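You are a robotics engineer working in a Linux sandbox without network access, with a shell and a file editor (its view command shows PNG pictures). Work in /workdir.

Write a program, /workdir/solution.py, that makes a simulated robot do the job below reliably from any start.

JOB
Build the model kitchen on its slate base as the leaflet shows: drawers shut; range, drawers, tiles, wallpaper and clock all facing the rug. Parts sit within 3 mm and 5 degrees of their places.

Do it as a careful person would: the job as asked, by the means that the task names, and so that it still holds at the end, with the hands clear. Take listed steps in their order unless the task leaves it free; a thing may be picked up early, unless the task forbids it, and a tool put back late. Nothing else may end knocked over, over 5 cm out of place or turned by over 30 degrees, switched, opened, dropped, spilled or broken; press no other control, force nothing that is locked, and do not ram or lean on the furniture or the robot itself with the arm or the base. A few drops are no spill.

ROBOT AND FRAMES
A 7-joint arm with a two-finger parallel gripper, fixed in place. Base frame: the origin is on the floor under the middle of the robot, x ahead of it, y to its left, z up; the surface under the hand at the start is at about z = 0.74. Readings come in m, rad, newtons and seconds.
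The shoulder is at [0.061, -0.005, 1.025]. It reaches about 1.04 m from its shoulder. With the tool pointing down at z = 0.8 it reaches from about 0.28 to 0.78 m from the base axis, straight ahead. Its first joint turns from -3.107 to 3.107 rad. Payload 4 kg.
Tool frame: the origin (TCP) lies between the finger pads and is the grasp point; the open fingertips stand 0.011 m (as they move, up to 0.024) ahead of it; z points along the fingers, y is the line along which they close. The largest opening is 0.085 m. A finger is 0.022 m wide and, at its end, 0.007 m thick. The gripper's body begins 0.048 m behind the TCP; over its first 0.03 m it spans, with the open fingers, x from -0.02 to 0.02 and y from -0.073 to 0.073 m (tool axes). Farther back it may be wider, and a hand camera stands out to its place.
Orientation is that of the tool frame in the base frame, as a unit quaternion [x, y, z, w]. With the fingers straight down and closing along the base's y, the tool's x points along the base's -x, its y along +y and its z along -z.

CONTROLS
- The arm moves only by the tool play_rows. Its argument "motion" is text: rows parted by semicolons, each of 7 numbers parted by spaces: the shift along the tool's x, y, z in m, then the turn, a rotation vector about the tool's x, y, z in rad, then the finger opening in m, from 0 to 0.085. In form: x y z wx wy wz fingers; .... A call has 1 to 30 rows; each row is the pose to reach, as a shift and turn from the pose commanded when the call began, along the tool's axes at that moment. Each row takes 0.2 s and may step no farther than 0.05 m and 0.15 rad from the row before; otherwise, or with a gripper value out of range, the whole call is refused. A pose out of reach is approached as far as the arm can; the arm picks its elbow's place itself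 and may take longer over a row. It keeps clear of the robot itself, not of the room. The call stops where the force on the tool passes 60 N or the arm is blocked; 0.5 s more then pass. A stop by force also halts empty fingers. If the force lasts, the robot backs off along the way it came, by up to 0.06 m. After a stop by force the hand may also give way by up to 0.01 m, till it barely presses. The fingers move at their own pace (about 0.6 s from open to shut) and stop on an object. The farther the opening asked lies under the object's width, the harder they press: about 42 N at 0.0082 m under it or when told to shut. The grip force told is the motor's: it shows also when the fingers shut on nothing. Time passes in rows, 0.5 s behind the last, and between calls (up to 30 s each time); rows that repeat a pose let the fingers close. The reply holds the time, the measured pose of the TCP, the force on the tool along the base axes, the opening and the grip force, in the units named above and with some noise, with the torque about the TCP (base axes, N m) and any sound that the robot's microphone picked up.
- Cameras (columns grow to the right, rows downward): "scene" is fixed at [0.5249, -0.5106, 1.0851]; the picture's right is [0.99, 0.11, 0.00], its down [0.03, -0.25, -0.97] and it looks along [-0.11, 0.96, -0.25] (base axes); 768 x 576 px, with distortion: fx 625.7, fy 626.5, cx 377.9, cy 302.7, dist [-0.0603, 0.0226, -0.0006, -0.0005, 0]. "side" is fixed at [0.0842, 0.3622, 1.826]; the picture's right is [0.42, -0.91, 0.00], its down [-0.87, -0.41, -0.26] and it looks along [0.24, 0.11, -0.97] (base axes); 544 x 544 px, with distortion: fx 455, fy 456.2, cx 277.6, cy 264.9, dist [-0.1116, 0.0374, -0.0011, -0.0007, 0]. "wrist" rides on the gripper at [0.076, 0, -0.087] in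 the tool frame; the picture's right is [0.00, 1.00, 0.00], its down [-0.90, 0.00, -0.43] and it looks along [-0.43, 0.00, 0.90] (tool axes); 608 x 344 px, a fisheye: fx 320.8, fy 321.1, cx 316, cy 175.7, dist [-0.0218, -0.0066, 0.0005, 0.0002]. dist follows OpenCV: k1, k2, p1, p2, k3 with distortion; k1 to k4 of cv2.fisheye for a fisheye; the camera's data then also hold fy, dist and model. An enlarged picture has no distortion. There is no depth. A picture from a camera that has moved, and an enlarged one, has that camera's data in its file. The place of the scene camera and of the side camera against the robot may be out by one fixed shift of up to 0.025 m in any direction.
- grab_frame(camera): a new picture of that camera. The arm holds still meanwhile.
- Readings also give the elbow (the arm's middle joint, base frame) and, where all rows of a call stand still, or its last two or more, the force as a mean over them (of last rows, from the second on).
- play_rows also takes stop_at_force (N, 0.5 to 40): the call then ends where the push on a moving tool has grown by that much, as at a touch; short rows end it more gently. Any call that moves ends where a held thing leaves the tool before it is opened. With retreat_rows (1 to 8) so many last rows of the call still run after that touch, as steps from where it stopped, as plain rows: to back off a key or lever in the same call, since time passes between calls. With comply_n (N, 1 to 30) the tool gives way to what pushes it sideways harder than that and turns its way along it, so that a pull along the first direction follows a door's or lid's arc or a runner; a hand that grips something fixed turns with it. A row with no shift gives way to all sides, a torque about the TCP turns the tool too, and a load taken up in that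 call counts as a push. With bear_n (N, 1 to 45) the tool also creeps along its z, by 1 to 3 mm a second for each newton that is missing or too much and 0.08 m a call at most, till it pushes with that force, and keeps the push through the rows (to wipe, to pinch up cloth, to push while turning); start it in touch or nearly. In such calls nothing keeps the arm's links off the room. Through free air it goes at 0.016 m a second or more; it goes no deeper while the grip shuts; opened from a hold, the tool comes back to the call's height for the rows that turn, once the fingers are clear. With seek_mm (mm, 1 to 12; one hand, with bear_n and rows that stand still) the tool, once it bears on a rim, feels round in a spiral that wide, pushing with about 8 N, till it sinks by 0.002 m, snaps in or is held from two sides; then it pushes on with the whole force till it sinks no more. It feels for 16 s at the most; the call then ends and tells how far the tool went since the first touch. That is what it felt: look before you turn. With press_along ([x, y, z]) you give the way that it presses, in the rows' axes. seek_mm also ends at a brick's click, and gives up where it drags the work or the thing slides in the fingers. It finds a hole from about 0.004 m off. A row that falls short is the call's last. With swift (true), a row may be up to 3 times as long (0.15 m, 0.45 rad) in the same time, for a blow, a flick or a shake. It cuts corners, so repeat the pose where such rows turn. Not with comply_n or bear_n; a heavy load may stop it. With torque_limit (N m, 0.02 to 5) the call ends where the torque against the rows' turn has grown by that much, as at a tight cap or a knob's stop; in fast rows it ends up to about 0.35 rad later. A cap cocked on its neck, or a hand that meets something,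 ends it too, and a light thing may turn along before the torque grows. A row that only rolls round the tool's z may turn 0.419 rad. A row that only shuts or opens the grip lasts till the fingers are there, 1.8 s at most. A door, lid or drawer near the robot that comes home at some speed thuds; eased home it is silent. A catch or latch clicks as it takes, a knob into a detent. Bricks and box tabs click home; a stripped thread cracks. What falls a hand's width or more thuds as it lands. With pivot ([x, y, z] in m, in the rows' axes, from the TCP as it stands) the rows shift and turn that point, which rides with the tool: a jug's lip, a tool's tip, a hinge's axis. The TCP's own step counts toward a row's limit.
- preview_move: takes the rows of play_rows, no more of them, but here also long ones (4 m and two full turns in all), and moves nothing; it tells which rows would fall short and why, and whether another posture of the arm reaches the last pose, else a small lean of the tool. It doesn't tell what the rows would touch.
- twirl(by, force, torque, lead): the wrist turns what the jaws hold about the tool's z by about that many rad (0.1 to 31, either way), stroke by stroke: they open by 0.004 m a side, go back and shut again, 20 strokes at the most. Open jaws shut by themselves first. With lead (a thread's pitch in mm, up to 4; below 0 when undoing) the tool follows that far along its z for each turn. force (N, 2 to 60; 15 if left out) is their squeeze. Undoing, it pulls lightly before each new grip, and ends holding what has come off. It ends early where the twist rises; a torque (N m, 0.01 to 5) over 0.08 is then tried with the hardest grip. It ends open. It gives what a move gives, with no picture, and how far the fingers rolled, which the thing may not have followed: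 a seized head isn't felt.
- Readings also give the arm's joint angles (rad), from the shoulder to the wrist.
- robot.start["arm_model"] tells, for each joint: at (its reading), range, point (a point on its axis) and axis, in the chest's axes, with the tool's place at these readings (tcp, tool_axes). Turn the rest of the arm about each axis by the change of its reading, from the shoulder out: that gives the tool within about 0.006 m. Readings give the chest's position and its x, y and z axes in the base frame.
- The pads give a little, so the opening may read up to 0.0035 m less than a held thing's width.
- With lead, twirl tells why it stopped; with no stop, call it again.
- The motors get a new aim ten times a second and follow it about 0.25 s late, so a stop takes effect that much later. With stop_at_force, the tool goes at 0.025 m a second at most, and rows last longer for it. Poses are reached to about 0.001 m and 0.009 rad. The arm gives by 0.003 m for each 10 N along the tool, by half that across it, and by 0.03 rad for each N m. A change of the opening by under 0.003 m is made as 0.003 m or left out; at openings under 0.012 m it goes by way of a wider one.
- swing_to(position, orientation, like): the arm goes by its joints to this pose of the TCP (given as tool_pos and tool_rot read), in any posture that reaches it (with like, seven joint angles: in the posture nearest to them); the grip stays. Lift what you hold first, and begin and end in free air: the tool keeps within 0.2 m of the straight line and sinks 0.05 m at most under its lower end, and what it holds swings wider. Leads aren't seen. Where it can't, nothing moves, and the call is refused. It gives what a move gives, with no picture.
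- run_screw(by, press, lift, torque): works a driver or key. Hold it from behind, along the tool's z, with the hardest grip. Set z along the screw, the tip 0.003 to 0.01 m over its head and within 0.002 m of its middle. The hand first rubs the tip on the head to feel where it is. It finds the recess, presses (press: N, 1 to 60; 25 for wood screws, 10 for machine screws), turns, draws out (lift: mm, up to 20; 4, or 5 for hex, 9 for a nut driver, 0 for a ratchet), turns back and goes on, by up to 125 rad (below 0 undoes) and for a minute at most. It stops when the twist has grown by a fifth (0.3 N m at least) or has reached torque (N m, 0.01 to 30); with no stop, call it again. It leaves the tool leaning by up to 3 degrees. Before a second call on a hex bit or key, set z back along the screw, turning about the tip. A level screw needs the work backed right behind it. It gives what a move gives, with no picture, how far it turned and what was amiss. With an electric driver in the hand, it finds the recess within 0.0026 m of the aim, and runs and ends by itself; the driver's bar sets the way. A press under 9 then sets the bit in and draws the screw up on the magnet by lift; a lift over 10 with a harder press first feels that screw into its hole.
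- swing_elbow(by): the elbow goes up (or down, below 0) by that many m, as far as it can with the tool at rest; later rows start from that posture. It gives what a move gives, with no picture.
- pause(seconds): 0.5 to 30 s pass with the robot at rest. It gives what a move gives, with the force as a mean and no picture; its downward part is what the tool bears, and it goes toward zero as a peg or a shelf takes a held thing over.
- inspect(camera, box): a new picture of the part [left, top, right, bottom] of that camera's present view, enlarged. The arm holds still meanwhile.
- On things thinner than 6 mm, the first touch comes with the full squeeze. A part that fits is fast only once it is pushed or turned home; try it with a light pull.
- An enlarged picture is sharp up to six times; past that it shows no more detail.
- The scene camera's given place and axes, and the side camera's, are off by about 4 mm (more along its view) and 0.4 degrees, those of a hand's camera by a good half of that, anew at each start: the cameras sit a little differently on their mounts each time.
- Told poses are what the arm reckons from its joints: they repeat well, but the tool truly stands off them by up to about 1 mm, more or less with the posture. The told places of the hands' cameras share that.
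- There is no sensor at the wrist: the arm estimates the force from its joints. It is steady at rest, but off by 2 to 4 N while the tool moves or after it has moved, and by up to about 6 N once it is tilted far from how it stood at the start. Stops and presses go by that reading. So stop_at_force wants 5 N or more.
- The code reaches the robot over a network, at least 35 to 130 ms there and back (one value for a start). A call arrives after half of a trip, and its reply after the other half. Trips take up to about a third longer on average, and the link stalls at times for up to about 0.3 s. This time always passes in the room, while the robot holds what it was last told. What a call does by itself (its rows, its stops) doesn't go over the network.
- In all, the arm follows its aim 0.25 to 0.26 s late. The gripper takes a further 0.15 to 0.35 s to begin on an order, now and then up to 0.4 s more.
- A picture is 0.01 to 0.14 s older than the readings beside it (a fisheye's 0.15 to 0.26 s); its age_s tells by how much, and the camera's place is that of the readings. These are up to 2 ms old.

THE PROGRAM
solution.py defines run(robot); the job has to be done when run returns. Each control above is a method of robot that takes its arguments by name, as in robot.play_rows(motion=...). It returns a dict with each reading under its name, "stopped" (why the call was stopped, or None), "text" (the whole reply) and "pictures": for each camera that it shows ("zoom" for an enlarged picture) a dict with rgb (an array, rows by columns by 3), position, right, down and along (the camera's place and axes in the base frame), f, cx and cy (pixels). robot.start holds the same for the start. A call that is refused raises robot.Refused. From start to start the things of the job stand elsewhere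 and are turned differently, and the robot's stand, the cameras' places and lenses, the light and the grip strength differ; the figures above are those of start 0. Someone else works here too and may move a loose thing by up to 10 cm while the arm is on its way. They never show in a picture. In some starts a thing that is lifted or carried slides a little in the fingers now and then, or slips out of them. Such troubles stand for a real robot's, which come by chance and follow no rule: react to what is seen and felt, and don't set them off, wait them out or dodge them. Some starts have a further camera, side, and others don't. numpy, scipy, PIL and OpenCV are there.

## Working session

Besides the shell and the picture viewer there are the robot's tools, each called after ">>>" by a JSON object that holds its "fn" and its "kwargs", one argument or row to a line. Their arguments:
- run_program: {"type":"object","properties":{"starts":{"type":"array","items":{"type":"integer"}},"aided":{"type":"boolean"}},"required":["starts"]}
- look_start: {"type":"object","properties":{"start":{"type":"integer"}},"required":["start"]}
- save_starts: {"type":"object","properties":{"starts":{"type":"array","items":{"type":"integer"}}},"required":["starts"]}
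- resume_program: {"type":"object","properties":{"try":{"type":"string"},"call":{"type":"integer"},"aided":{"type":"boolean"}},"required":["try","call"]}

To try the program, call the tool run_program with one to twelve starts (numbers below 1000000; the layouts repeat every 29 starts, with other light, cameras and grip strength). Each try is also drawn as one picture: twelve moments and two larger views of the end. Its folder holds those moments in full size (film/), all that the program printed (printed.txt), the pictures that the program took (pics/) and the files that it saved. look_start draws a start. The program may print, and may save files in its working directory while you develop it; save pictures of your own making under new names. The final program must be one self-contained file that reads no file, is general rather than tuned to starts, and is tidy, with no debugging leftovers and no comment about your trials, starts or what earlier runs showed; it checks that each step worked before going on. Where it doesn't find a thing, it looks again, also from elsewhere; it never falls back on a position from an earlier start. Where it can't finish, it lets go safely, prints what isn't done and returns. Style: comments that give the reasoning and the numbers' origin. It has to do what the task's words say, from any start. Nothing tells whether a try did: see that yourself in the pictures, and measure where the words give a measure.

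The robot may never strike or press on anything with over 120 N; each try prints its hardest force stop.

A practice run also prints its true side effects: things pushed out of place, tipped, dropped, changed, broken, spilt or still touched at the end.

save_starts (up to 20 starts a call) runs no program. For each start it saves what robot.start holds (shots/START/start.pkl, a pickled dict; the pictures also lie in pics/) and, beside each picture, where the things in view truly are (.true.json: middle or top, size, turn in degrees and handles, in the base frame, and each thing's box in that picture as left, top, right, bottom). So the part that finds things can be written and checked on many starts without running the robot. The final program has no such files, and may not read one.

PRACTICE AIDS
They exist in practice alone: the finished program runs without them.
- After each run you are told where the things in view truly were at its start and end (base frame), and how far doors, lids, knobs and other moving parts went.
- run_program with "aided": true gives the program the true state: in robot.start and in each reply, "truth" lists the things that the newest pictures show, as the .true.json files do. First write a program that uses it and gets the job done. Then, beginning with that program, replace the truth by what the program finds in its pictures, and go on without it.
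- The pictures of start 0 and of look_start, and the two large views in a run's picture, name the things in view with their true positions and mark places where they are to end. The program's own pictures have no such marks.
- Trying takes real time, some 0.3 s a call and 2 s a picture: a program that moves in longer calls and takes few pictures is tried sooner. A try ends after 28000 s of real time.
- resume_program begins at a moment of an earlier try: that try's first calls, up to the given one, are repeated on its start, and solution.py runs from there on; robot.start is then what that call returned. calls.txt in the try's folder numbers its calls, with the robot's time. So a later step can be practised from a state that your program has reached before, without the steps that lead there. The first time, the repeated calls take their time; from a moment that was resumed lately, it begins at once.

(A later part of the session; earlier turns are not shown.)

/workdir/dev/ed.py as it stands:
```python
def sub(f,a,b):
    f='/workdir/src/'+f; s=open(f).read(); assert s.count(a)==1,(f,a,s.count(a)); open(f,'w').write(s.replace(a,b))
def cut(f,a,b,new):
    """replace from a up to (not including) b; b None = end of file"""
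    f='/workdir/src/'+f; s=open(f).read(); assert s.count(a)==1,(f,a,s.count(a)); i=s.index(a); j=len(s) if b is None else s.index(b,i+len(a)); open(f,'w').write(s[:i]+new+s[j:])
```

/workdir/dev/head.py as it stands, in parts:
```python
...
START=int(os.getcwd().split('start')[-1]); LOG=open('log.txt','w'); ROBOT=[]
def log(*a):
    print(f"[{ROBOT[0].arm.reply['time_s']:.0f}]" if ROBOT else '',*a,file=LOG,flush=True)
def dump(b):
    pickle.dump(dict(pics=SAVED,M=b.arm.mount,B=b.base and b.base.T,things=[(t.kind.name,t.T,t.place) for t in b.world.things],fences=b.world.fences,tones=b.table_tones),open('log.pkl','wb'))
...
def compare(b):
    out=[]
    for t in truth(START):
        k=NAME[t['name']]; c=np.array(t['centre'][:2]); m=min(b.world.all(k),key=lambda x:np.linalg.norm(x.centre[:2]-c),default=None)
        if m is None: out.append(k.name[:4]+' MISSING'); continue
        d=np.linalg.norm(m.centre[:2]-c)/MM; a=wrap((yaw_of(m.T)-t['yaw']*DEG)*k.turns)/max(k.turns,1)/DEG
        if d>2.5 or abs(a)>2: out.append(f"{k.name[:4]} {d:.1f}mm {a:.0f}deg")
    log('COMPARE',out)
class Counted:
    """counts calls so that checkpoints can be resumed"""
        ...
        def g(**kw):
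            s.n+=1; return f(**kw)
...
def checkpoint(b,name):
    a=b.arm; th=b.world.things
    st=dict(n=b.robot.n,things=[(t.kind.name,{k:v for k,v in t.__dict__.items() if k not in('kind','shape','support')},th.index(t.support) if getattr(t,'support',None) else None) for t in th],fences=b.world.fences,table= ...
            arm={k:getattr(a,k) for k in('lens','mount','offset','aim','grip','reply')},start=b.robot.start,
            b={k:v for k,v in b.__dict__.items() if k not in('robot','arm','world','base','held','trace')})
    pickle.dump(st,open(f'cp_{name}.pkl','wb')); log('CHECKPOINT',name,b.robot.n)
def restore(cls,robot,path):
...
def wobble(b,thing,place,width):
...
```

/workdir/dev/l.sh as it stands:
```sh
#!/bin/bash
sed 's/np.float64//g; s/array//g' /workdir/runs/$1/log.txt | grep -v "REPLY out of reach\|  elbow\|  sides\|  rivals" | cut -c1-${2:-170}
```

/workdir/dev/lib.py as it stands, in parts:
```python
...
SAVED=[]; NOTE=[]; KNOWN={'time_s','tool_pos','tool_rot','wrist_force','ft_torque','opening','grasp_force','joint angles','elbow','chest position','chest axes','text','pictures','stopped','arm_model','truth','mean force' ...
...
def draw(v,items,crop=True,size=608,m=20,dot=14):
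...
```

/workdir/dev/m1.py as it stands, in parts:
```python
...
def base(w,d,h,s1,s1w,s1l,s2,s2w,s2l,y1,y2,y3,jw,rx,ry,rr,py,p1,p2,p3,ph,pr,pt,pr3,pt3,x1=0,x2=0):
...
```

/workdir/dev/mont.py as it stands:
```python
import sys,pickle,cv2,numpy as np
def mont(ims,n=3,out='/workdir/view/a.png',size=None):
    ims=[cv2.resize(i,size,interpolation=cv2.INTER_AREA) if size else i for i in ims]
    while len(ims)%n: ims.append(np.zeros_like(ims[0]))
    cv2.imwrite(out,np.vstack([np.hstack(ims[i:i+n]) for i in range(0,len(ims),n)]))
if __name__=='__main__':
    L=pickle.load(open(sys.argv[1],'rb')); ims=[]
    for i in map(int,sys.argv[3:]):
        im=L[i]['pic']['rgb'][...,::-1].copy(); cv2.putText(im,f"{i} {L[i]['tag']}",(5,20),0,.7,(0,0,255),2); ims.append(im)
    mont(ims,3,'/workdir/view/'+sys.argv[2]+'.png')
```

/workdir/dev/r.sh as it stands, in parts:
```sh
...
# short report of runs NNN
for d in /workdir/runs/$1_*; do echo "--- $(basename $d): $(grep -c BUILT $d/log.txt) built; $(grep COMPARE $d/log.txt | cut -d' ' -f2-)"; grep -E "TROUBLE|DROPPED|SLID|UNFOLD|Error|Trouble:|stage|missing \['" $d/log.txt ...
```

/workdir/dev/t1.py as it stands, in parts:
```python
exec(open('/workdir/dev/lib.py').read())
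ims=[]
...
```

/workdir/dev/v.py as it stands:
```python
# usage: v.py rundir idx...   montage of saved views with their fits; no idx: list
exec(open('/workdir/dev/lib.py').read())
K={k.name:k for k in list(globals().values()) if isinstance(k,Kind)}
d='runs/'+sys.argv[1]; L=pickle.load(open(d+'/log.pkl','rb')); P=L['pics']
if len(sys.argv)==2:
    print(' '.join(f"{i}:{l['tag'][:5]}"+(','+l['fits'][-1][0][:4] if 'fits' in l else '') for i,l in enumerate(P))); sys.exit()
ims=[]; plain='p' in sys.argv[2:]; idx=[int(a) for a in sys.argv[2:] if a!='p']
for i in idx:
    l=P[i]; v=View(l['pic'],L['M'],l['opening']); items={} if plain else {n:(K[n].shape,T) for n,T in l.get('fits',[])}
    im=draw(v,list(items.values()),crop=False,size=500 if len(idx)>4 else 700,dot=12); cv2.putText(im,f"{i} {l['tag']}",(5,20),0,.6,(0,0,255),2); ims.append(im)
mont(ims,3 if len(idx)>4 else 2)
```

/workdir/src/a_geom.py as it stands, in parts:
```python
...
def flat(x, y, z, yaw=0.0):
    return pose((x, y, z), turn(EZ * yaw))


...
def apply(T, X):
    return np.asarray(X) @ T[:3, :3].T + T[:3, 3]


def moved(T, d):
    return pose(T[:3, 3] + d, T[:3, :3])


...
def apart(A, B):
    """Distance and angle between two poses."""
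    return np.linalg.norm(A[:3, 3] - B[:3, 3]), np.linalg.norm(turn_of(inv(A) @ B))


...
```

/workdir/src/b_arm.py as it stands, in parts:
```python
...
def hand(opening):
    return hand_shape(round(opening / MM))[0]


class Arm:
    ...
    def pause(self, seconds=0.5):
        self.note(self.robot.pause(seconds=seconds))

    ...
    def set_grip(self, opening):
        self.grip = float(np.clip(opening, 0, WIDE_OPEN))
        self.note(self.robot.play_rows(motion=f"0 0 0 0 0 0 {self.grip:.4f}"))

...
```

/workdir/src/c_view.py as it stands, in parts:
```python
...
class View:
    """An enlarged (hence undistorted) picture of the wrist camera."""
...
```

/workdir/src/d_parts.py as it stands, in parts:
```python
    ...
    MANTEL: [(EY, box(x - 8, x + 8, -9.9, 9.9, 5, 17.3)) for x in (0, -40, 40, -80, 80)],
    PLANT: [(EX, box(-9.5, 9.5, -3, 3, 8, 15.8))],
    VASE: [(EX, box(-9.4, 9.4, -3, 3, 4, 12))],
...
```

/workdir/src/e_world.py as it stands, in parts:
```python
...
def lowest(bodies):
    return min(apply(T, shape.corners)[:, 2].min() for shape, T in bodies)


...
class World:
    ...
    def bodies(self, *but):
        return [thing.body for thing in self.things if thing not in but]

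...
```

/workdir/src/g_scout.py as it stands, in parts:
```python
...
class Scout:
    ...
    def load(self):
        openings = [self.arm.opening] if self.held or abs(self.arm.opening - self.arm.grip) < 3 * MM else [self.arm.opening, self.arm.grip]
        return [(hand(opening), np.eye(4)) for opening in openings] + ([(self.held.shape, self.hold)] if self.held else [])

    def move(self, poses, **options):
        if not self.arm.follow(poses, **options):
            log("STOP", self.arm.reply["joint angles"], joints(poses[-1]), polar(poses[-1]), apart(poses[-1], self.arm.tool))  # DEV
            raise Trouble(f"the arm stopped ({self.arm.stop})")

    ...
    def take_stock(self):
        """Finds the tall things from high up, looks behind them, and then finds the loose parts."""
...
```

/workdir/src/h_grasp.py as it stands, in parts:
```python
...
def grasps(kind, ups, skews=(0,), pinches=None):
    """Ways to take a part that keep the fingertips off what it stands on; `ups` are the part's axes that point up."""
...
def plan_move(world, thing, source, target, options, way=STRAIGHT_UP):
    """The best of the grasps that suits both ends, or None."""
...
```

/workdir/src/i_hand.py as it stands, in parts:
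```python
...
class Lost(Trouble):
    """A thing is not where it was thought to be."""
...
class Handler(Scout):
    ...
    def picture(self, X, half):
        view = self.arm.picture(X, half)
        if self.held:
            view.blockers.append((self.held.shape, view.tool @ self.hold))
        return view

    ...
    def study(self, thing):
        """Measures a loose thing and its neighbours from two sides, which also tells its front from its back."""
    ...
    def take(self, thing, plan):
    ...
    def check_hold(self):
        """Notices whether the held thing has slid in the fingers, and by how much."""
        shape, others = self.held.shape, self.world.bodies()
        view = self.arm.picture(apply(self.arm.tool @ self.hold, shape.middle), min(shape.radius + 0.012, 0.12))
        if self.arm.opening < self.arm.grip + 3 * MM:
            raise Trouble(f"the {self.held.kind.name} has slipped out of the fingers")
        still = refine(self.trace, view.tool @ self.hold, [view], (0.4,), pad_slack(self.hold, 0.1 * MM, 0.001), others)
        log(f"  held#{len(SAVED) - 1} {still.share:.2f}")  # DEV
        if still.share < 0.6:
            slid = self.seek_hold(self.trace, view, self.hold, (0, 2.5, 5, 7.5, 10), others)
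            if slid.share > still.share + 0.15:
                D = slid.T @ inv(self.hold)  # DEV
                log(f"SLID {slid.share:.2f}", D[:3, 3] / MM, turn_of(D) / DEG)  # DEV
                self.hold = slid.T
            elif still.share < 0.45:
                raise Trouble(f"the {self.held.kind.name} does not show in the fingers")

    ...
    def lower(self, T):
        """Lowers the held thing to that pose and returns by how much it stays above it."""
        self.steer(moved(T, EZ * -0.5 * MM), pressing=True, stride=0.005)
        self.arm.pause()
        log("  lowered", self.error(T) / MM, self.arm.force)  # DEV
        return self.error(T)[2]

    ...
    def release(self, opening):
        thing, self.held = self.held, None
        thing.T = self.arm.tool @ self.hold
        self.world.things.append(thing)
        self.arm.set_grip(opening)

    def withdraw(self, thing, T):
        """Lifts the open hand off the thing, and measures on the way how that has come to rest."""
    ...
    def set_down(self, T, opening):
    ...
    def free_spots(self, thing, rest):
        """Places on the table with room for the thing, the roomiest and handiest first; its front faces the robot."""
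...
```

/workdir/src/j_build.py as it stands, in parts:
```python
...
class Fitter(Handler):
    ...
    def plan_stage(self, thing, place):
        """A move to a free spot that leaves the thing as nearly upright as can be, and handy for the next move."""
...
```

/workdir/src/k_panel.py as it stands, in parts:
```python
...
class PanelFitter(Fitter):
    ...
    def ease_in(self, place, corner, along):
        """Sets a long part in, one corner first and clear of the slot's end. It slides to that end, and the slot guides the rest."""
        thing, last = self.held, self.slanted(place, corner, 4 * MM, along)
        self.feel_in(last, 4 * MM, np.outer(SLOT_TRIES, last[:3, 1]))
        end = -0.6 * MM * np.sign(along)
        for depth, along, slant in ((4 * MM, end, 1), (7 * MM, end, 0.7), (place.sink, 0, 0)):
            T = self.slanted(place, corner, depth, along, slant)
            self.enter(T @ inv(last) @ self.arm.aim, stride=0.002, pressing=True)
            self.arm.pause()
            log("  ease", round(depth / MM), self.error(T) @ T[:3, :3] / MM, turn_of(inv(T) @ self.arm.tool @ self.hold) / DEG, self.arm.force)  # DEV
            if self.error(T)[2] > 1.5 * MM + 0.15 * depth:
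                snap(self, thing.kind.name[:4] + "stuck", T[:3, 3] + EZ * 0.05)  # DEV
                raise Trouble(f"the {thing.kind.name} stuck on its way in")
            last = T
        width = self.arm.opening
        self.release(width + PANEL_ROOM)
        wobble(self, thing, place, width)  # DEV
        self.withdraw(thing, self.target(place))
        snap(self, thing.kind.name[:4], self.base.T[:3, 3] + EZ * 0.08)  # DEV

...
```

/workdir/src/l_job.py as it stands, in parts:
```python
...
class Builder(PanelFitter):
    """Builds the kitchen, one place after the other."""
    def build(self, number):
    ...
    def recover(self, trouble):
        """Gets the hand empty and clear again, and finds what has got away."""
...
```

```bash
cd /workdir; python - <<'E'
exec(open('/workdir/dev/ed.py').read())
sub('k_panel.py',"        wobble(self, thing, place, width)  # DEV\n","")
E
cat > solution.py <<'E'
exec(open('/workdir/dev/head.py').read())
def run(robot):
    global SQUEEZE
    b=Builder(Counted(robot)); ROBOT.append(b)
    try:
        b.take_stock(); compare(b); checkpoint(b,'stock'); del SAVED[:]
        for k in range(16):
            v='ABCD'[(k+START)%4]
            try:
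                thing=b.world.all(PLANT)[0]
                SQUEEZE=2*MM if v=='C' else 9*MM
                b.study(thing)
                if thing.T[2,2]<0.9:
                    plan=b.plan_stage(thing,PLACES[0]._replace(kind=PLANT,T=flat(0,-0.04,0))); log('RIGHTING',plan and plan.grasp.G[:3,2])
                    SQUEEZE=9*MM; b.take(thing,plan); b.set_down(plan.target,plan.release); continue
                opts=grasps(PLANT,[EZ],pinches=[(EX,box(-9.5,9.5,-3,3,11 if v=='B' else 8,15.8))])
                if v=='D': opts=[g for g in opts if -g.G[2,2]<0.75]
                spots=b.free_spots(thing,PLANT.upright); spot=max(spots,key=lambda T:apart(T,thing.T)[0])
                plan=plan_move(b.world,thing,thing.T,spot,opts)
                if not plan: log('NOPLAN',v); continue
                log('VARIANT',v,plan.grasp.G[:3,3]/MM,plan.grasp.G[:3,2])
                b.take(thing,plan); b.arm.tag=v
                for T in (plan.target,plan.source,plan.target):
                    b.go(moved(T@inv(b.hold),EZ*0.012),TABLE+0.008)
                    log('  opening',round(b.arm.opening/MM,1))
                    if b.arm.opening<18*MM and b.arm.opening>b.arm.grip+MM:
                        b.arm.picture(b.arm.tool[:3,3],0.04); log('SHOT',v,len(SAVED)-1)
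                        b.move([moved(b.arm.aim,EZ*(TABLE+0.003-lowest([(hand(0.02),b.arm.aim)])))])
                        b.release(0.026); b.arm.pause(1); b.arm.set_grip(0.04); b.arm.picture(b.arm.tool[:3,3],0.04)
                        raise Lost(thing,'shot',True)
                    if v=='C': b.arm.grip-=3*MM
                    try: b.check_hold()
                    finally:
                        if v=='C': b.arm.grip+=3*MM
                b.lower(plan.target); b.release(plan.release); b.withdraw(thing,plan.target)
            except Trouble as t:
                log('TROUBLE',v,t); b.recover(t)
    except Exception: log(traceback.format_exc())
    dump(b)
E
```

```text
(no output)
```

>>> {"fn": "run_program", "kwargs": {
  "starts": [1,2,3,6]
}}

```text
start 1: the program ran to its end; ended at 1283 s after 832 calls; force stops 0; side effects: none; picture: runs/038_start1/film.png
truly, at the start (base frame, m): model range middle [0.49, 0.638, 0.778], turned -36.0 degrees; model hotplate lid middle [0.115, 0.484, 0.746], turned -29.0 degrees; model hotplate lid middle [0.256, 0.538, 0.746], turned -5.0 degrees; model scone board middle [0.764, -0.015, 0.749], turned 69.0 degrees; model unit carcass middle [0.084, 0.413, 0.776], turned 158.0 degrees; model worktop middle [0.275, 0.305, 0.744], turned 27.0 degrees; model drawer middle [0.415, 0.097, 0.749], turned 52.0 degrees; model drawer middle [0.592, 0.068, 0.749], turned -44.0 degrees; model drawer middle [0.641, 0.124, 0.749], turned -52.0 degrees; model unit carcass middle [0.315, 0.415, 0.776], turned 8.0 degrees; model worktop middle [0.159, 0.347, 0.744], turned -83.0 degrees; model drawer middle [0.544, -0.03, 0.749], turned 177.0 degrees; model drawer middle [0.332, 0.171, 0.749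], turned -98.0 degrees; model drawer middle [0.696, 0.039, 0.749], turned -123.0 degrees; model tile panel middle [0.378, 0.501, 0.81], turned -45.0 degrees; model wallpaper wall middle [0.41, 0.533, 0.843], turned -45.0 degrees
truly, at the end (base frame, m): model range middle [0.49, 0.638, 0.778], turned -36.0 degrees; model hotplate lid middle [0.115, 0.484, 0.746], turned -29.0 degrees; model hotplate lid middle [0.256, 0.538, 0.746], turned -5.0 degrees; model scone board middle [0.764, -0.015, 0.749], turned 69.0 degrees; model unit carcass middle [0.084, 0.413, 0.776], turned 158.0 degrees; model worktop middle [0.275, 0.305, 0.744], turned 27.0 degrees; model drawer middle [0.415, 0.097, 0.749], turned 52.0 degrees; model drawer middle [0.592, 0.068, 0.749], turned -44.0 degrees; model drawer middle [0.641, 0.124, 0.749], turned -52.0 degrees; model unit carcass middle [0.315, 0.415, 0.776], turned 8.0 degrees; model worktop middle [0.159, 0.347, 0.744], turned -83.0 degrees; model drawer middle [0.544, -0.03, 0.749], turned 177.0 degrees; model drawer middle [0.332, 0.171, 0.749], turned -98.0 degrees; model drawer middle [0.696, 0.039, 0.749], turned -123.0 degrees; model tile panel middle [0.378, 0.501, 0.81], turned -45.0 degrees; model wallpaper wall middle [0.41, 0.533, 0.843], turned -45.0 degrees

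start 2: the program ran to its end; ended at 1108 s after 760 calls; force stops 0; side effects: none; picture: runs/038_start2/film.png
truly, at the start (base frame, m): model range middle [0.24, 0.498, 0.778], turned -42.0 degrees; model hotplate lid middle [0.104, 0.578, 0.746], turned -17.0 degrees; model hotplate lid middle [0.166, 0.646, 0.746], turned 100.0 degrees; model scone board middle [0.773, 0.106, 0.749], turned 61.0 degrees; model unit carcass middle [0.275, 0.285, 0.776], turned -153.0 degrees; model worktop middle [0.216, 0.404, 0.744], turned -7.0 degrees; model drawer middle [0.575, 0.007, 0.749], turned -113.0 degrees; model drawer middle [0.52, 0.135, 0.749], turned -167.0 degrees; model drawer middle [0.629, 0.237, 0.749], turned 150.0 degrees; model unit carcass middle [0.466, 0.686, 0.776], turned 7.0 degrees; model worktop middle [0.149, 0.47, 0.744], turned 48.0 degrees; model drawer middle [0.379, 0.189, 0.749], turned 139.0 degrees; model drawer middle [0.692, 0.115, 0.749], turned -135.0 degrees; model drawer middle [0.737, 0.193, 0.749], turned -147.0 degrees; model tile panel middle [0.327, 0.618, 0.81], turned -47.0 degrees; model wallpaper wall middle [0.36, 0.648, 0.843], turned -47.0 degrees
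truly, at the end (base frame, m): model range middle [0.24, 0.498, 0.778], turned -42.0 degrees; model hotplate lid middle [0.104, 0.578, 0.746], turned -17.0 degrees; model hotplate lid middle [0.166, 0.646, 0.746], turned 100.0 degrees; model scone board middle [0.773, 0.106, 0.749], turned 61.0 degrees; model unit carcass middle [0.275, 0.285, 0.776], turned -153.0 degrees; model worktop middle [0.216, 0.404, 0.744], turned -7.0 degrees; model drawer middle [0.575, 0.007, 0.749], turned -113.0 degrees; model drawer middle [0.52, 0.135, 0.749], turned -167.0 degrees; model drawer middle [0.629, 0.237, 0.749], turned 150.0 degrees; model unit carcass middle [0.466, 0.686, 0.776], turned 7.0 degrees; model worktop middle [0.149, 0.47, 0.744], turned 48.0 degrees; model drawer middle [0.379, 0.189, 0.749], turned 139.0 degrees; model drawer middle [0.692, 0.115, 0.749], turned -135.0 degrees; model drawer middle [0.737, 0.193, 0.749], turned -147.0 degrees; model tile panel middle [0.327, 0.618, 0.81], turned -47.0 degrees; model wallpaper wall middle [0.36, 0.648, 0.843], turned -47.0 degrees

start 3: the program ran to its end; ended at 420 s after 250 calls; force stops 0; side effects: none; picture: runs/038_start3/film.png
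truly, at the start (base frame, m): model range middle [0.244, 0.611, 0.778], turned -45.0 degrees; model hotplate lid middle [0.191, 0.514, 0.746], turned -107.0 degrees; model hotplate lid middle [0.177, 0.712, 0.746], turned 141.0 degrees; model scone board middle [0.68, 0.162, 0.749], turned 16.0 degrees; model unit carcass middle [0.036, 0.625, 0.776], turned -74.0 degrees; model worktop middle [0.086, 0.473, 0.744], turned -25.0 degrees; model drawer middle [0.41, 0.183, 0.749], turned 11.0 degrees; model drawer middle [0.495, 0.206, 0.749], turned -40.0 degrees; model drawer middle [0.337, 0.234, 0.749], turned 124.0 degrees; model unit carcass middle [0.141, 0.601, 0.776], turned 173.0 degrees; model worktop middle [0.182, 0.398, 0.744], turned -64.0 degrees; model drawer middle [0.478, 0.127, 0.749], turned -53.0 degrees; model drawer middle [0.548, 0.043, 0.749], turned -128.0 degrees; model drawer middle [0.576, 0.248, 0.749], turned -169.0 degrees; model tile panel middle [0.302, 0.709, 0.81], turned -35.0 degrees; model wallpaper wall middle [0.328, 0.746, 0.843], turned -35.0 degrees
truly, at the end (base frame, m): model range middle [0.244, 0.611, 0.778], turned -45.0 degrees; model hotplate lid middle [0.191, 0.514, 0.746], turned -107.0 degrees; model hotplate lid middle [0.177, 0.712, 0.746], turned 141.0 degrees; model scone board middle [0.68, 0.162, 0.749], turned 16.0 degrees; model unit carcass middle [0.036, 0.625, 0.776], turned -74.0 degrees; model worktop middle [0.086, 0.473, 0.744], turned -25.0 degrees; model drawer middle [0.41, 0.183, 0.749], turned 11.0 degrees; model drawer middle [0.495, 0.206, 0.749], turned -40.0 degrees; model drawer middle [0.337, 0.234, 0.749], turned 124.0 degrees; model unit carcass middle [0.141, 0.601, 0.776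], turned 173.0 degrees; model worktop middle [0.182, 0.398, 0.744], turned -64.0 degrees; model drawer middle [0.478, 0.127, 0.749], turned -53.0 degrees; model drawer middle [0.548, 0.043, 0.749], turned -128.0 degrees; model drawer middle [0.576, 0.248, 0.749], turned -169.0 degrees; model tile panel middle [0.302, 0.709, 0.81], turned -35.0 degrees; model wallpaper wall middle [0.328, 0.746, 0.843], turned -35.0 degrees

start 6: the program ran to its end; ended at 613 s after 344 calls; force stops 0; side effects: none; picture: runs/038_start6/film.png
truly, at the start (base frame, m): model range middle [0.177, 0.675, 0.778], turned -27.0 degrees; model hotplate lid middle [0.075, 0.636, 0.746], turned 75.0 degrees; model hotplate lid middle [0.026, 0.563, 0.746], turned -53.0 degrees; model scone board middle [0.586, 0.399, 0.749], turned -102.0 degrees; model unit carcass middle [0.082, 0.76, 0.776], turned -61.0 degrees; model worktop middle [0.27, 0.286, 0.744], turned -75.0 degrees; model drawer middle [0.423, 0.253, 0.749], turned -175.0 degrees; model drawer middle [0.498, 0.339, 0.749], turned -178.0 degrees; model drawer middle [0.496, 0.082, 0.749], turned -116.0 degrees; model unit carcass middle [0.127, 0.574, 0.776], turned -55.0 degrees; model worktop middle [0.15, 0.428, 0.744], turned -24.0 degrees; model drawer middle [0.592, 0.16, 0.749], turned 64.0 degrees; model drawer middle [0.504, 0.195, 0.749], turned -125.0 degrees; model drawer middle [0.617, 0.256, 0.749], turned 166.0 degrees; model tile panel middle [0.284, 0.759, 0.81], turned -27.0 degrees; model wallpaper wall middle [0.305, 0.799, 0.843], turned -27.0 degrees
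truly, at the end (base frame, m): model range middle [0.177, 0.675, 0.778], turned -27.0 degrees; model hotplate lid middle [0.075, 0.636, 0.746], turned 75.0 degrees; model hotplate lid middle [0.026, 0.563, 0.746], turned -53.0 degrees; model scone board middle [0.586, 0.399, 0.749], turned -102.0 degrees; model unit carcass middle [0.082, 0.76, 0.776], turned -61.0 degrees; model worktop middle [0.27, 0.286, 0.744], turned -75.0 degrees; model drawer middle [0.423, 0.253, 0.749], turned -175.0 degrees; model drawer middle [0.498, 0.339, 0.749], turned -178.0 degrees; model drawer middle [0.496, 0.082, 0.749], turned -116.0 degrees; model unit carcass middle [0.127, 0.574, 0.776], turned -55.0 degrees; model worktop middle [0.15, 0.428, 0.744], turned -24.0 degrees; model drawer middle [0.592, 0.16, 0.749], turned 64.0 degrees; model drawer middle [0.504, 0.195, 0.749], turned -125.0 degrees; model drawer middle [0.617, 0.256, 0.749], turned 166.0 degrees; model tile panel middle [0.284, 0.759, 0.81], turned -27.0 degrees; model wallpaper wall middle [0.305, 0.799, 0.843], turned -27.0 degrees
```

```bash
cd /workdir; for s in 1 2 3 6; do echo "--- $s"; dev/l.sh 038_start$s 130 | sed -n '/CHECKPOINT/,$p' | grep -E "VARIANT|SHOT|SLID|TROUBLE|DROPPED|RIGHT|NOPLAN|Error|Trouble|plant 0.* -> " | sed 's/VARIANT \(.\).*/\1/' | tr '\n' ' ' | cut -c1-1800; echo; done
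```

```text
--- 1
[325] B [421] C [474] D [521] SLID 0.91 [ 0.45  0.04 -2.34] [-0.01 -2.07  0.  ] [598] A [691] B [744] C [761] TROUBLE C the arm stopped (stopped in row 2: the held thing left the tool; the commanded pose is now the measured one) [762] DROPPED plant at [-279.82  -59.31   40.5 ] [784] plant 0.65 -> plant 0.67 [-280.13  -59.56] [798] D [809] TROUBLE D the plant has been moved [839] plant 0.61 -> plant 0.68 [-348.52    9.75] [855] A [908] B [994] C [1011] TROUBLE C the arm stopped (stopped in row 1: the held thing left the tool; the commanded pose is now the measured one) [1012] DROPPED plant at [280.89 -59.98  13.2 ] [1034] plant 0.37 -> plant 0.45 [317.08 -92.8 ] [1043] plant 0.34 -> plant 0.43 [316.81 -92.46] [1089] plant 0.53 -> plant 0.43 [316.8  -92.41] [1283] plant 0.38 -> plant 0.32 [463.48 190.12] IndexError: list index out of range 

--- 2
[328] C [388] D [474] A [533] B [590] C [604] TROUBLE C the plant is not in the fingers [632] plant 0.78 -> plant 0.68 [240.32   0.59] [647] D [714] A [776] B [806] SLID 0.90 [-0.46  0.02 -0.85] [-0.   -0.03 -0.  ] [834] C [857] SLID 0.85 [-1.4  -0.02  9.69] [ 0.    0.15 -0.  ] [894] D [972] A [1032] B [1090] C [1104] TROUBLE C the plant is not in the fingers     log('TROUBLE',v,t); b.recover(t)     raise Trouble(f"the arm stopped ({self.arm.stop})") <run_path>.Trouble: the arm stopped (stopped in row 2: the held thing left the tool; the commanded pose is now the measured one) 

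--- 3
[326] D [367] TROUBLE D the arm stopped (stopped in row 8: the held thing left the tool; the commanded pose is now the measured one) [368] DROPPED plant at [-10.44  94.21  29.43] [396] plant 0.37 -> plant 0.48 [-19.31  85.75] [406] plant 0.35 -> plant 0.51 [-19.71  85.48] [420] RIGHTING None AttributeError: 'NoneType' object has no attribute 'grasp' 

--- 6
[323] C [382] TROUBLE C the arm stopped (stopped in row 8: the held thing left the tool; the commanded pose is now the measured one) [383] DROPPED plant at [ 5.99  0.34 27.97] [612] plant 0.46 -> nut 0.55 [-478.34  -16.08] IndexError: list index out of range 
```

```bash
cd /workdir; for s in 1 3 6; do echo "--- $s"; sed 's/np.float64//g; s/array//g' runs/038_start$s/log.txt | sed -n '/CHECKPOINT/,$p' | grep -E "rivals|sides|DROPPED|fit#.*plant 0.[0-5]" | tail -7 | cut -c1-260; python dev/v.py 038_start$s | tr ' ' '\n' | grep recov | cut -d: -f1 | tr '\n' ' '; echo; done
```

```text
--- 1
[1034]   sides [(([ 0.09, -0.99, -0.05]), (0.65), 31), (([0., 0., 1.]), (0.42), 2)]
[1043]   rivals [('plant', (0.43), ([  0.09,  -0.99,  -0.05, 749.65])), ('plant', (0.32), ([ -0.,   0.,   1., 740.])), ('plant', (0.2), ([  0.,   0.,  -1., 775.]))]
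[1043]   sides [(([ 0.09, -0.99, -0.05]), (0.64), 32), (([-0.,  0.,  1.]), (0.41), 1)]
[1089]   rivals [('plant', (0.43), ([  0.09,  -0.99,  -0.05, 749.63])), ('plant', (0.33), ([ -0.,   0.,   1., 740.])), ('plant', (0.24), ([ -0.,   0.,  -1., 775.]))]
[1089]   sides [(([ 0.09, -0.99, -0.05]), (0.65), 33), (([-0.,  0.,  1.]), (0.42), 2)]
[1283]   rivals [('plant', (0.32), ([  0.09,  -0.99,  -0.05, 750.12]))]
[1283]   sides [(([ 0.09, -0.99, -0.04]), (0.38), -3)]
61 62 63 64 65 69 70 71 72 73 74 103 104 105 106 107 108 109 110 111 112 113 114 115 116 117 118 119 120 121 122 123 124 125 126 127 128 129 130 131 132 133 134 135 136 137 138 139 
--- 3
[368] DROPPED plant at [-10.44  94.21  29.43]
[396]   rivals [('plant', (0.48), ([  0.09,  -1.  ,  -0.05, 750.08])), ('plant', (0.43), ([  0.08,  -0.99,  -0.06, 772.31])), ('plant', (0.4), ([ -0.,  -0.,   1., 740.]))]
[396]   sides [(([ 0.09, -1.  , -0.05]), (0.59), 33), (([ 0.08, -0.99, -0.06]), (0.48), 11), (([ 0., -0.,  1.]), (0.47), 6)]
[406]   rivals [('plant', (0.51), ([  0.09,  -1.  ,  -0.05, 749.9 ])), ('plant', (0.42), ([  0.08,  -0.99,  -0.07, 772.39])), ('plant', (0.38), ([  0.,   0.,   1., 740.]))]
[406]   sides [(([ 0.09, -1.  , -0.05]), (0.56), 28), (([ 0.08, -0.99, -0.07]), (0.5), 16), (([0., 0., 1.]), (0.43), 3)]
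7 8 9 10 11 12 13 
--- 6
[383] DROPPED plant at [ 5.99  0.34 27.97]
[612]   rivals [('nut', (0.55), ([  0.,   0.,   1., 740.])), ('nut', (0.54), ([  0.07,  -0.96,  -0.27, 753.54])), ('nut', (0.52), ([ -0.,  -0.,  -1., 760.]))]
[612]   sides [(([0., 0., 1.]), (0.35), -9), (([ 0.07, -0.96, -0.27]), (0.43), 6), (([-0., -0., -1.]), (0.37), -7)]
8 9 10 11 12 13 14 15 16 17 18 19 20 21 22 23 24 25 26 27 28 29 30 31 32 33 34 35 36 37 38 
```

```bash
cd /workdir; cat > dev/vv.py <<'E'
# usage: vv.py run:idx run:idx ...  plain montage over runs
exec(open('/workdir/dev/lib.py').read())
K={k.name:k for k in list(globals().values()) if isinstance(k,Kind)}
ims=[]; C={}; A=[a for a in sys.argv[1:] if ':' in a]; n=len(A)
for a in A:
    r,i=a.split(':'); r=r.replace('_','_start'); L=C[r]=C.get(r) or pickle.load(open(f'runs/{r}/log.pkl','rb')); l=L['pics'][int(i)]
    v=View(l['pic'],L['M'],l['opening']); items={n:(K[n].shape,T) for n,T in l.get('fits',[])} if 'f' in sys.argv else {}
    im=draw(v,list(items.values()),crop=False,size=700 if n<=4 else 480 if n<=9 else 360,dot=12); cv2.putText(im,f"{a} {l['tag']}",(5,20),0,.6,(0,0,255),2); ims.append(im)
mont(ims,2 if n<=4 else 3 if n<=9 else 4)
E
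python dev/vv.py 038_1:106 038_1:107 038_3:10 038_3:11 038_6:8 038_6:9
```

```text
(no output)
```

View /workdir/view/a.png

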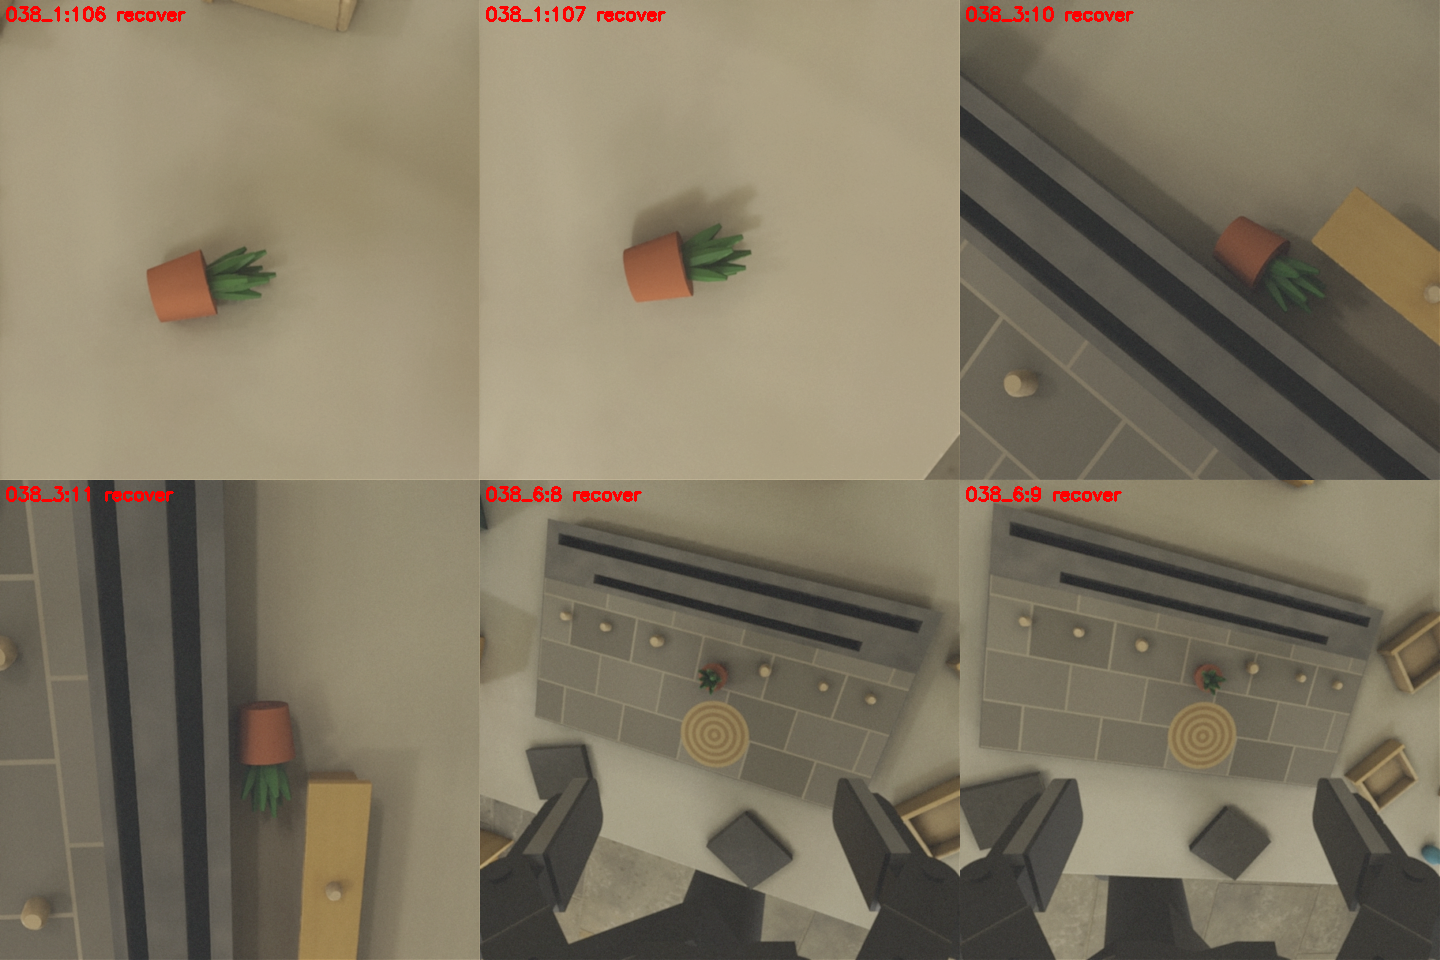

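```bash
cd /workdir; for d in runs/0[1-3]*; do [ -f $d/log.txt ] && grep -B4 "DROPPED" $d/log.txt | grep -E "gripped|DROPPED|TROUBLE|held#" | sed 's/the arm stopped (stopped in//; s/: the held thing.*//' | cut -c1-60 | tr '\n' ' ' | sed "s/^/$(basename $d) /; s/DROPPED\([^]]*\]\)/DROPPED\1\n   /g"; done | grep -v "^ *$" | cut -c1-250
```

```text
022_start1 [446] TROUBLE  row 3 [448] DROPPED drawer at [293.65  29.53  71.84]
    [1050] TROUBLE  row 3 [1051] DROPPED worktop at [-305.07 -132.72   66.48]
    [1368] TROUBLE  row 14 [1370] DROPPED hotplate lid at [-157.31   33.35  145.  ]
    022_start6 [300] TROUBLE  row 3 [302] DROPPED carcass at [-238.16  -44.86  101.69]
    [802] TROUBLE  row 5 [804] DROPPED drawer at [131.35  -8.19 135.43]
    023_start2 [1196] TROUBLE  row 6 [1197] DROPPED scone board at [ 97.02  76.23 131.97]
    023_start6 [617] TROUBLE  row 3 [618] DROPPED drawer at [385.2  -10.4   71.22]
    038_start1 [761] TROUBLE C  row 2 [762] DROPPED plant at [-279.82  -59.31   40.5 ]
    [1011] TROUBLE C  row 1 [1012] DROPPED plant at [280.89 -59.98  13.2 ]
    038_start3 [367] TROUBLE D  row 8 [368] DROPPED plant at [-10.44  94.21  29.43]
    038_start6 [382] TROUBLE C  row 8 [383] DROPPED plant at [ 5.99  0.34 27.97]
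```

```bash
cd /workdir; cat src/c_view.py | sed -n 1,250p
```

```text
# ---------------------------------------------------------------- pictures and model fits

class View:
    """An enlarged (hence undistorted) picture of the wrist camera."""

    def __init__(self, picture, mount, opening):
        self.told = pose(picture["position"], np.array([picture[k] for k in ("right", "down", "along")]).T)
        self.told[:3, :3] = turn(turn_of(self.told))
        self.mount, self.opening, self.tool = mount, opening, self.told @ inv(CAMERA)
        self.blockers = [(hand_shape(round(opening / MM))[1], self.tool)]
        self.f, self.centre = picture["f"], np.array([picture["cx"], picture["cy"]])
        self.rgb = picture["rgb"]
        self.picture = picture  # DEV
        self.size = np.array(self.rgb.shape[1::-1])
        # Logarithms make an edge's strength independent of the light; the two colour
        # differences count double as shadows hardly show in them.
        r, g, b = cv2.split(np.log(cv2.GaussianBlur(self.rgb.astype(np.float32), (0, 0), 0.7) + 12))
        self.tones = cv2.merge([(r + g + b) / 3, 1.5 * (r - g), 1.0 * (g - b)])
        self.fields = {}

    @property
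    def camera(self):
        return self.told @ self.mount

    @property
    def eye(self):
        return self.camera[:3, 3]

    def project(self, X):
        Y = apply(inv(self.camera), X)
        return self.f * Y[..., :2] / np.maximum(Y[..., 2:], 1e-3) + self.centre

    def rays(self, u):
        u = np.atleast_2d(u)
        return np.c_[(u - self.centre) / self.f, np.ones(len(u))] @ self.camera[:3, :3].T

    def sample(self, image, u):
        u = u.astype(np.float32).reshape(len(u), -1, 2)
        return cv2.remap(image, u, None, cv2.INTER_LINEAR, borderMode=cv2.BORDER_REPLICATE)

    def field(self, blur):
        """Edge directions of the picture, smoothed over about `blur` pixels."""
        blur = 2.0 ** np.clip(np.round(np.log2(blur)), 0, 3)
        if blur not in self.fields:
            self.fields[blur] = edge_field(self.tones, blur)
        return self.fields[blur]

    def uncovered(self, others=()):
        """A picture that is 1 wherever neither the hand nor one of the other things shows."""
        mask = np.zeros(self.size[::-1], np.float32)
        mask[3:-3, 3:-3] = 1
        for shape, T in (*self.blockers, *others):
            for solid in shape.solids:
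                u = np.clip(self.project(apply(T, solid)), -1e5, 1e5).astype(np.int32)
                cv2.fillConvexPoly(mask, cv2.convexHull(u), 0)
        return cv2.erode(mask, np.ones((7, 7)))

    def shows(self, X, others=(), border=4):
        """Which points lie in the picture with none of the other things in front."""
        u = self.project(X)
        ok = ((u > border) & (u < self.size - border)).all(1)
        for shape, T in self.before(X[ok], others) if ok.any() else ():
            back = inv(T)
            ok[ok] = ~shape.hides(apply(back, X[ok]), apply(back, self.eye), 0.3 * MM)
        return ok

    def before(self, X, others):
        """Those of the hand and the other things that come near the lines of sight to the points."""
        bodies, middle, eye = [*self.blockers, *others], X.mean(0), self.eye
        centres = np.array([apply(T, shape.middle) for shape, T in bodies]).reshape(-1, 3)
        s = np.clip((centres - eye) @ (middle - eye) / np.sum((middle - eye) ** 2), 0, 1)
        off = np.linalg.norm(eye + s[:, None] * (middle - eye) - centres, axis=1) - np.linalg.norm(X - middle, axis=1).max()
        return [body for body, d in zip(bodies, off) if d < body[0].radius]

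    def outline(self, shape, T, others=()):
        """Indices of the shape's edge points that should show as edges."""
        eye = apply(inv(T), self.eye)
        sight = unit(eye - shape.p)
        a, b = np.sum(shape.n1 * sight, 1), np.sum(shape.n2 * sight, 1)
        i = np.flatnonzero(shape.sharp & (((a > 0) != (b > 0)) | (shape.crease & (a > 0.03) & (b > 0.03))))
        i = i[self.shows(apply(T, shape.p[i]), others)]
        return i[~shape.hides(shape.p[i], eye)]

    def match(self, shape, T, reach, others=()):
        """Searches the picture within `reach` (m) across each model edge.

        Returns per edge point: its index, its place, the direction in which a shift of it shows,
        the offset (m) of the picture's edge along that, a weight, and its length in the picture (m).
        """
        i = self.outline(shape, T, others)
        if not len(i):
            return i, np.zeros((0, 3)), np.zeros((0, 3)), np.zeros(0), np.zeros(0), np.zeros(0)
        X, span = apply(T, shape.p[i]), shape.span[i] @ T[:3, :3].T
        normal = np.cross(span, unit(X - self.eye))
        length, normal = np.linalg.norm(normal, axis=1), unit(normal)
        u = self.project(X)
        along = self.project(X + span / 2) - self.project(X - span / 2)
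        across = unit(along[:, ::-1] * [1, -1])
        scale = np.sum((self.project(X + MM * normal) - u) * across, 1) / MM
        across, scale = across * np.sign(scale)[:, None], np.maximum(np.abs(scale), 1)
        n = int(np.clip(reach * np.median(scale), 2, 60)) + 2
        steps = np.arange(-n - 0.5, n + 1)
        line = u[:, None] + steps[:, None] * across[:, None]
        slope = np.diff(sum(self.sample(self.tones, line + s * along[:, None]) for s in (-0.4, -0.2, 0, 0.2, 0.4)) / 5, axis=1)
        strength = np.linalg.norm(slope, axis=2)
        side = np.sign(np.sum((shape.bright[i] @ T[:3, :3].T) * normal, 1))
        strength[side[:, None] * slope[..., 0] < 0] *= 0.1
        mid, offsets = strength[:, 1:-1], np.arange(-n + 1, n)
        peaks = (mid >= strength[:, :-2]) & (mid > strength[:, 2:])
        clarity = mid ** 2 / (mid ** 2 + EDGE_CONTRAST ** 2)
        k = np.argmax(peaks * clarity * mid ** 0.3 * np.exp(-(offsets / n) ** 2), 1)
        rows = np.arange(len(i))
        left, top, right = (strength[rows, k + d] for d in range(3))
        shift = offsets[k] + 0.5 * (left - right) / np.minimum(left - 2 * top + right, -1e-9)
        found = peaks[rows, k]
        return i, X, normal, np.where(found, shift, n) / scale, found * clarity[rows, k] ** 2, length


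EDGE_CONTRAST = 0.015  # step in log tone per pixel at which an edge stands out from the grain
LAYER = 4 * MM  # between a chart's layers; half of it shifts an edge by 1 mm in a slanting view


def tukey(residual, limit):
    return np.clip(1 - (residual / limit) ** 2, 0, 1) ** 2


def edge_field(tones, blur, floor=1.0):
    """Cosine and sine of twice the angle of the edge normal, fading to 0 where nothing stands out.

    Doubling the angle makes it the same for dark-on-light and light-on-dark.
    """
    smooth = cv2.GaussianBlur(tones, (0, 0), blur / 2)
    gx, gy = (cv2.Sobel(smooth, -1, *d, scale=1 / 8) for d in ((1, 0), (0, 1)))
    xx, yy, xy = (cv2.transform(v, np.ones((1, 3))) for v in (gx * gx, gy * gy, gx * gy))
    energy = xx + yy + (floor * EDGE_CONTRAST / np.sqrt(blur)) ** 2
    return cv2.GaussianBlur(cv2.merge([(xx - yy) / energy, 2 * xy / energy]), (0, 0), blur * 0.6)


def spaced(half, step):
    n = int(np.ceil(half / step))
    return np.linspace(-half, half, 2 * n + 1)


def search(shape, poses, shifts, views, step, others=()):
    """Score of every pose under every shift, by how well the model's edges lie on the pictures'."""
    scores = np.zeros((len(poses), len(shifts)))
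    for k, T in enumerate(poses):
        total = 0
        for view in views:
            i = view.outline(shape, T, others)
            i = i[::1 + len(i) // 160]
            if len(i) < 3:
                continue
            X, span = apply(T, shape.p[i]), shape.span[i] @ T[:3, :3].T
            along = view.project(X + span / 2) - view.project(X - span / 2)
            length, (dx, dy) = np.linalg.norm(along, axis=1), unit(along).T
            field = view.field(0.8 * step * view.f / np.linalg.norm(T[:3, 3] - view.eye))
            seen = view.sample(field, view.project(X[:, None] + shifts))
            scores[k] += (length * (dy * dy - dx * dx)) @ seen[..., 0] - (length * 2 * dx * dy) @ seen[..., 1]
            total += length.sum()
        scores[k] /= max(total, 1e-9)
    return scores


class Fit(NamedTuple):
    T: np.ndarray
    share: float  # of the model's edges that were found in the pictures
    length: float  # of the model's edges

    @property
    def evidence(self):
        """Edges found, less what chance would give; unlike the share it grows with the detail explained."""
        return self.length * (self.share - 0.4)


def refine(shape, T, views, reaches, slack, others=()):
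    """Fits the pose to the pictures' edges, searching within each of `reaches` (mm) in turn.

    `slack` gives how far the pose may be expected to lie from T: three shifts and three turns in
    T's own axes, 0 for those that are known.
    """
    start, slack = T, np.maximum(slack, 1e-7)
    for reach in np.multiply(reaches, MM):
        found = [view.match(shape, T, reach, others) for view in views]
        if sum(len(f[0]) for f in found) < 6:
            return Fit(T, 0.0, 0.0)
        X, normal, offset, weight, length = (np.concatenate([f[k] for f in found]) for k in range(1, 6))
        J = np.c_[normal @ T[:3, :3], np.cross(X - T[:3, 3], normal) @ T[:3, :3]]
        gone = np.r_[apply(inv(start), T[:3, 3]), turn_of(inv(start) @ T)]
        x = np.zeros(6)
        for limit in np.linspace(1.3, 0.6, 5) * reach:
            # Every 10 mm of edge counts as one measurement that is good to a quarter of the reach.
            w = weight * tukey(offset - J @ x, limit) * length / (10 * MM) / (reach / 4) ** 2
            x = np.linalg.solve(J.T @ (J * w[:, None]) + np.diag(slack ** -2), J.T @ (w * offset) - gone / slack ** 2)
        T = T @ pose(x[:3], turn(x[3:]))
        share = np.sum(length * np.sqrt(weight) * tukey(offset - J @ x, reach)) / length.sum()
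    return Fit(T, share, length.sum())


class Chart:
    """A stretch of the table as the views show it, laid out in square cells like a map.

    An edge is sharp only in the layer at its own height; in the others the views disagree on it.
    """

    def __init__(self, views, corner, size, others=(), cell=1.5 * MM):
        self.views, self.corner, self.cell, self.layers = views, corner, cell, {}
        self.size = np.array(size)
        j, i = np.meshgrid(*(np.arange(fft.next_fast_len(int(s / cell))) for s in size))
        self.X = apply(pose((*corner[:2, 3], TABLE), corner[:3, :3]), np.stack([j, i, 0 * i], -1) * cell)
        self.masks = [view.uncovered(others) for view in views]
        self.tones, count = np.zeros(self.X.shape, np.float32), np.zeros((*i.shape, 1))
        for tones, mask in self.flattened(2 * LAYER):
            self.tones += tones * mask[..., None]
            count += mask[..., None]
        self.tones /= np.maximum(count, 1)
        self.seen = count[..., 0] > 0

    def flattened(self, height):
        """Each view's tones in the plane at that height over the table, and where it sees that plane."""
        corners = self.X[(0, 0, 1), (0, 1, 0)] + EZ * height
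        for view, uncovered in zip(self.views, self.masks):
            origin, along, across = apply(inv(view.camera), corners)
            K = np.array([[view.f, 0, view.centre[0]], [0, view.f, view.centre[1]], [0, 0, 1]])
            H = K @ np.c_[along - origin, across - origin, origin]
            shrink = np.clip(self.cell * view.f / abs(view.eye[2] - TABLE - height), 1, 8)
            tones, mask = (cv2.warpPerspective(image, H, self.X.shape[1::-1], flags=cv2.INTER_LINEAR | cv2.WARP_INVERSE_MAP)
                           for image in (cv2.GaussianBlur(view.tones, (0, 0), 0.3 * shrink), uncovered))
            yield tones, (mask > 0.99) & ((self.X + EZ * height - view.eye) @ view.camera[:3, 2] > 0)

    def layer(self, height):
        """The spectrum of the edge directions at that height."""
        if height not in self.layers:
            edges, count = np.zeros((*self.X.shape[:2], 2), np.float32), np.zeros(self.X.shape[:2])
            for tones, mask in self.flattened(height):
                x, y, w, h = cv2.boundingRect(mask.astype(np.uint8))
                if w * h:
                    part = slice(y, y + h), slice(x, x + w)
                    edges[part] += edge_field(tones[part], 1.0, 1.6) * mask[part][..., None]
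                    count += mask
            self.layers[height] = fft.fft2(((edges @ [1, 1j]) / np.maximum(count, 1)).astype(np.complex64))
        return self.layers[height]

    def covers(self, X, beyond=0.0):
        Y = apply(inv(self.corner), X)[..., :2]
        return ((Y > -beyond) & (Y < self.size + beyond)).all()

    def candidates(self, shape, rest, sweep, handicap):
```

```bash
cd /workdir
python - <<'E'
exec(open('/workdir/dev/ed.py').read())
sub('d_parts.py',"PLANT: [(EX, box(-9.5, 9.5, -3, 3, 8, 15.8))],","PLANT: [(EX, box(-9.5, 9.5, -3, 3, 10, 15.8))],  # a cone creeps up the pads, so it starts near their tips")
sub('i_hand.py',"""self.hold, (0, 2.5, 5, 7.5, 10), others)
            if slid.share > still.share + 0.15:""","""self.hold, np.arange(-5, 13, 2.5), others)
            if slid.share > max(still.share + 0.15, 0.6):""")
E
cat > solution.py <<'E'
exec(open('/workdir/dev/head.py').read())
def run(robot):
    b=restore(Builder,robot,'023_start3/cp_13.pkl')
    for t in b.world.things:
        if t is b.base or t.place is not None: t.T=moved(t.T,EZ*0.5*MM)
    if b.world.table is None:
        feet = np.vstack([apply(T, shape.corners) for shape, T in b.world.bodies()])
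        b.world.table = ConvexHull(feet[feet[:, 2] < TABLE + 0.01, :2]).equations
    try:
        for n in (14,15,19):
            b.build(n); checkpoint(b,str(n))
    except Exception: log(traceback.format_exc())
    dump(b)
E
```

```text
(no output)
```

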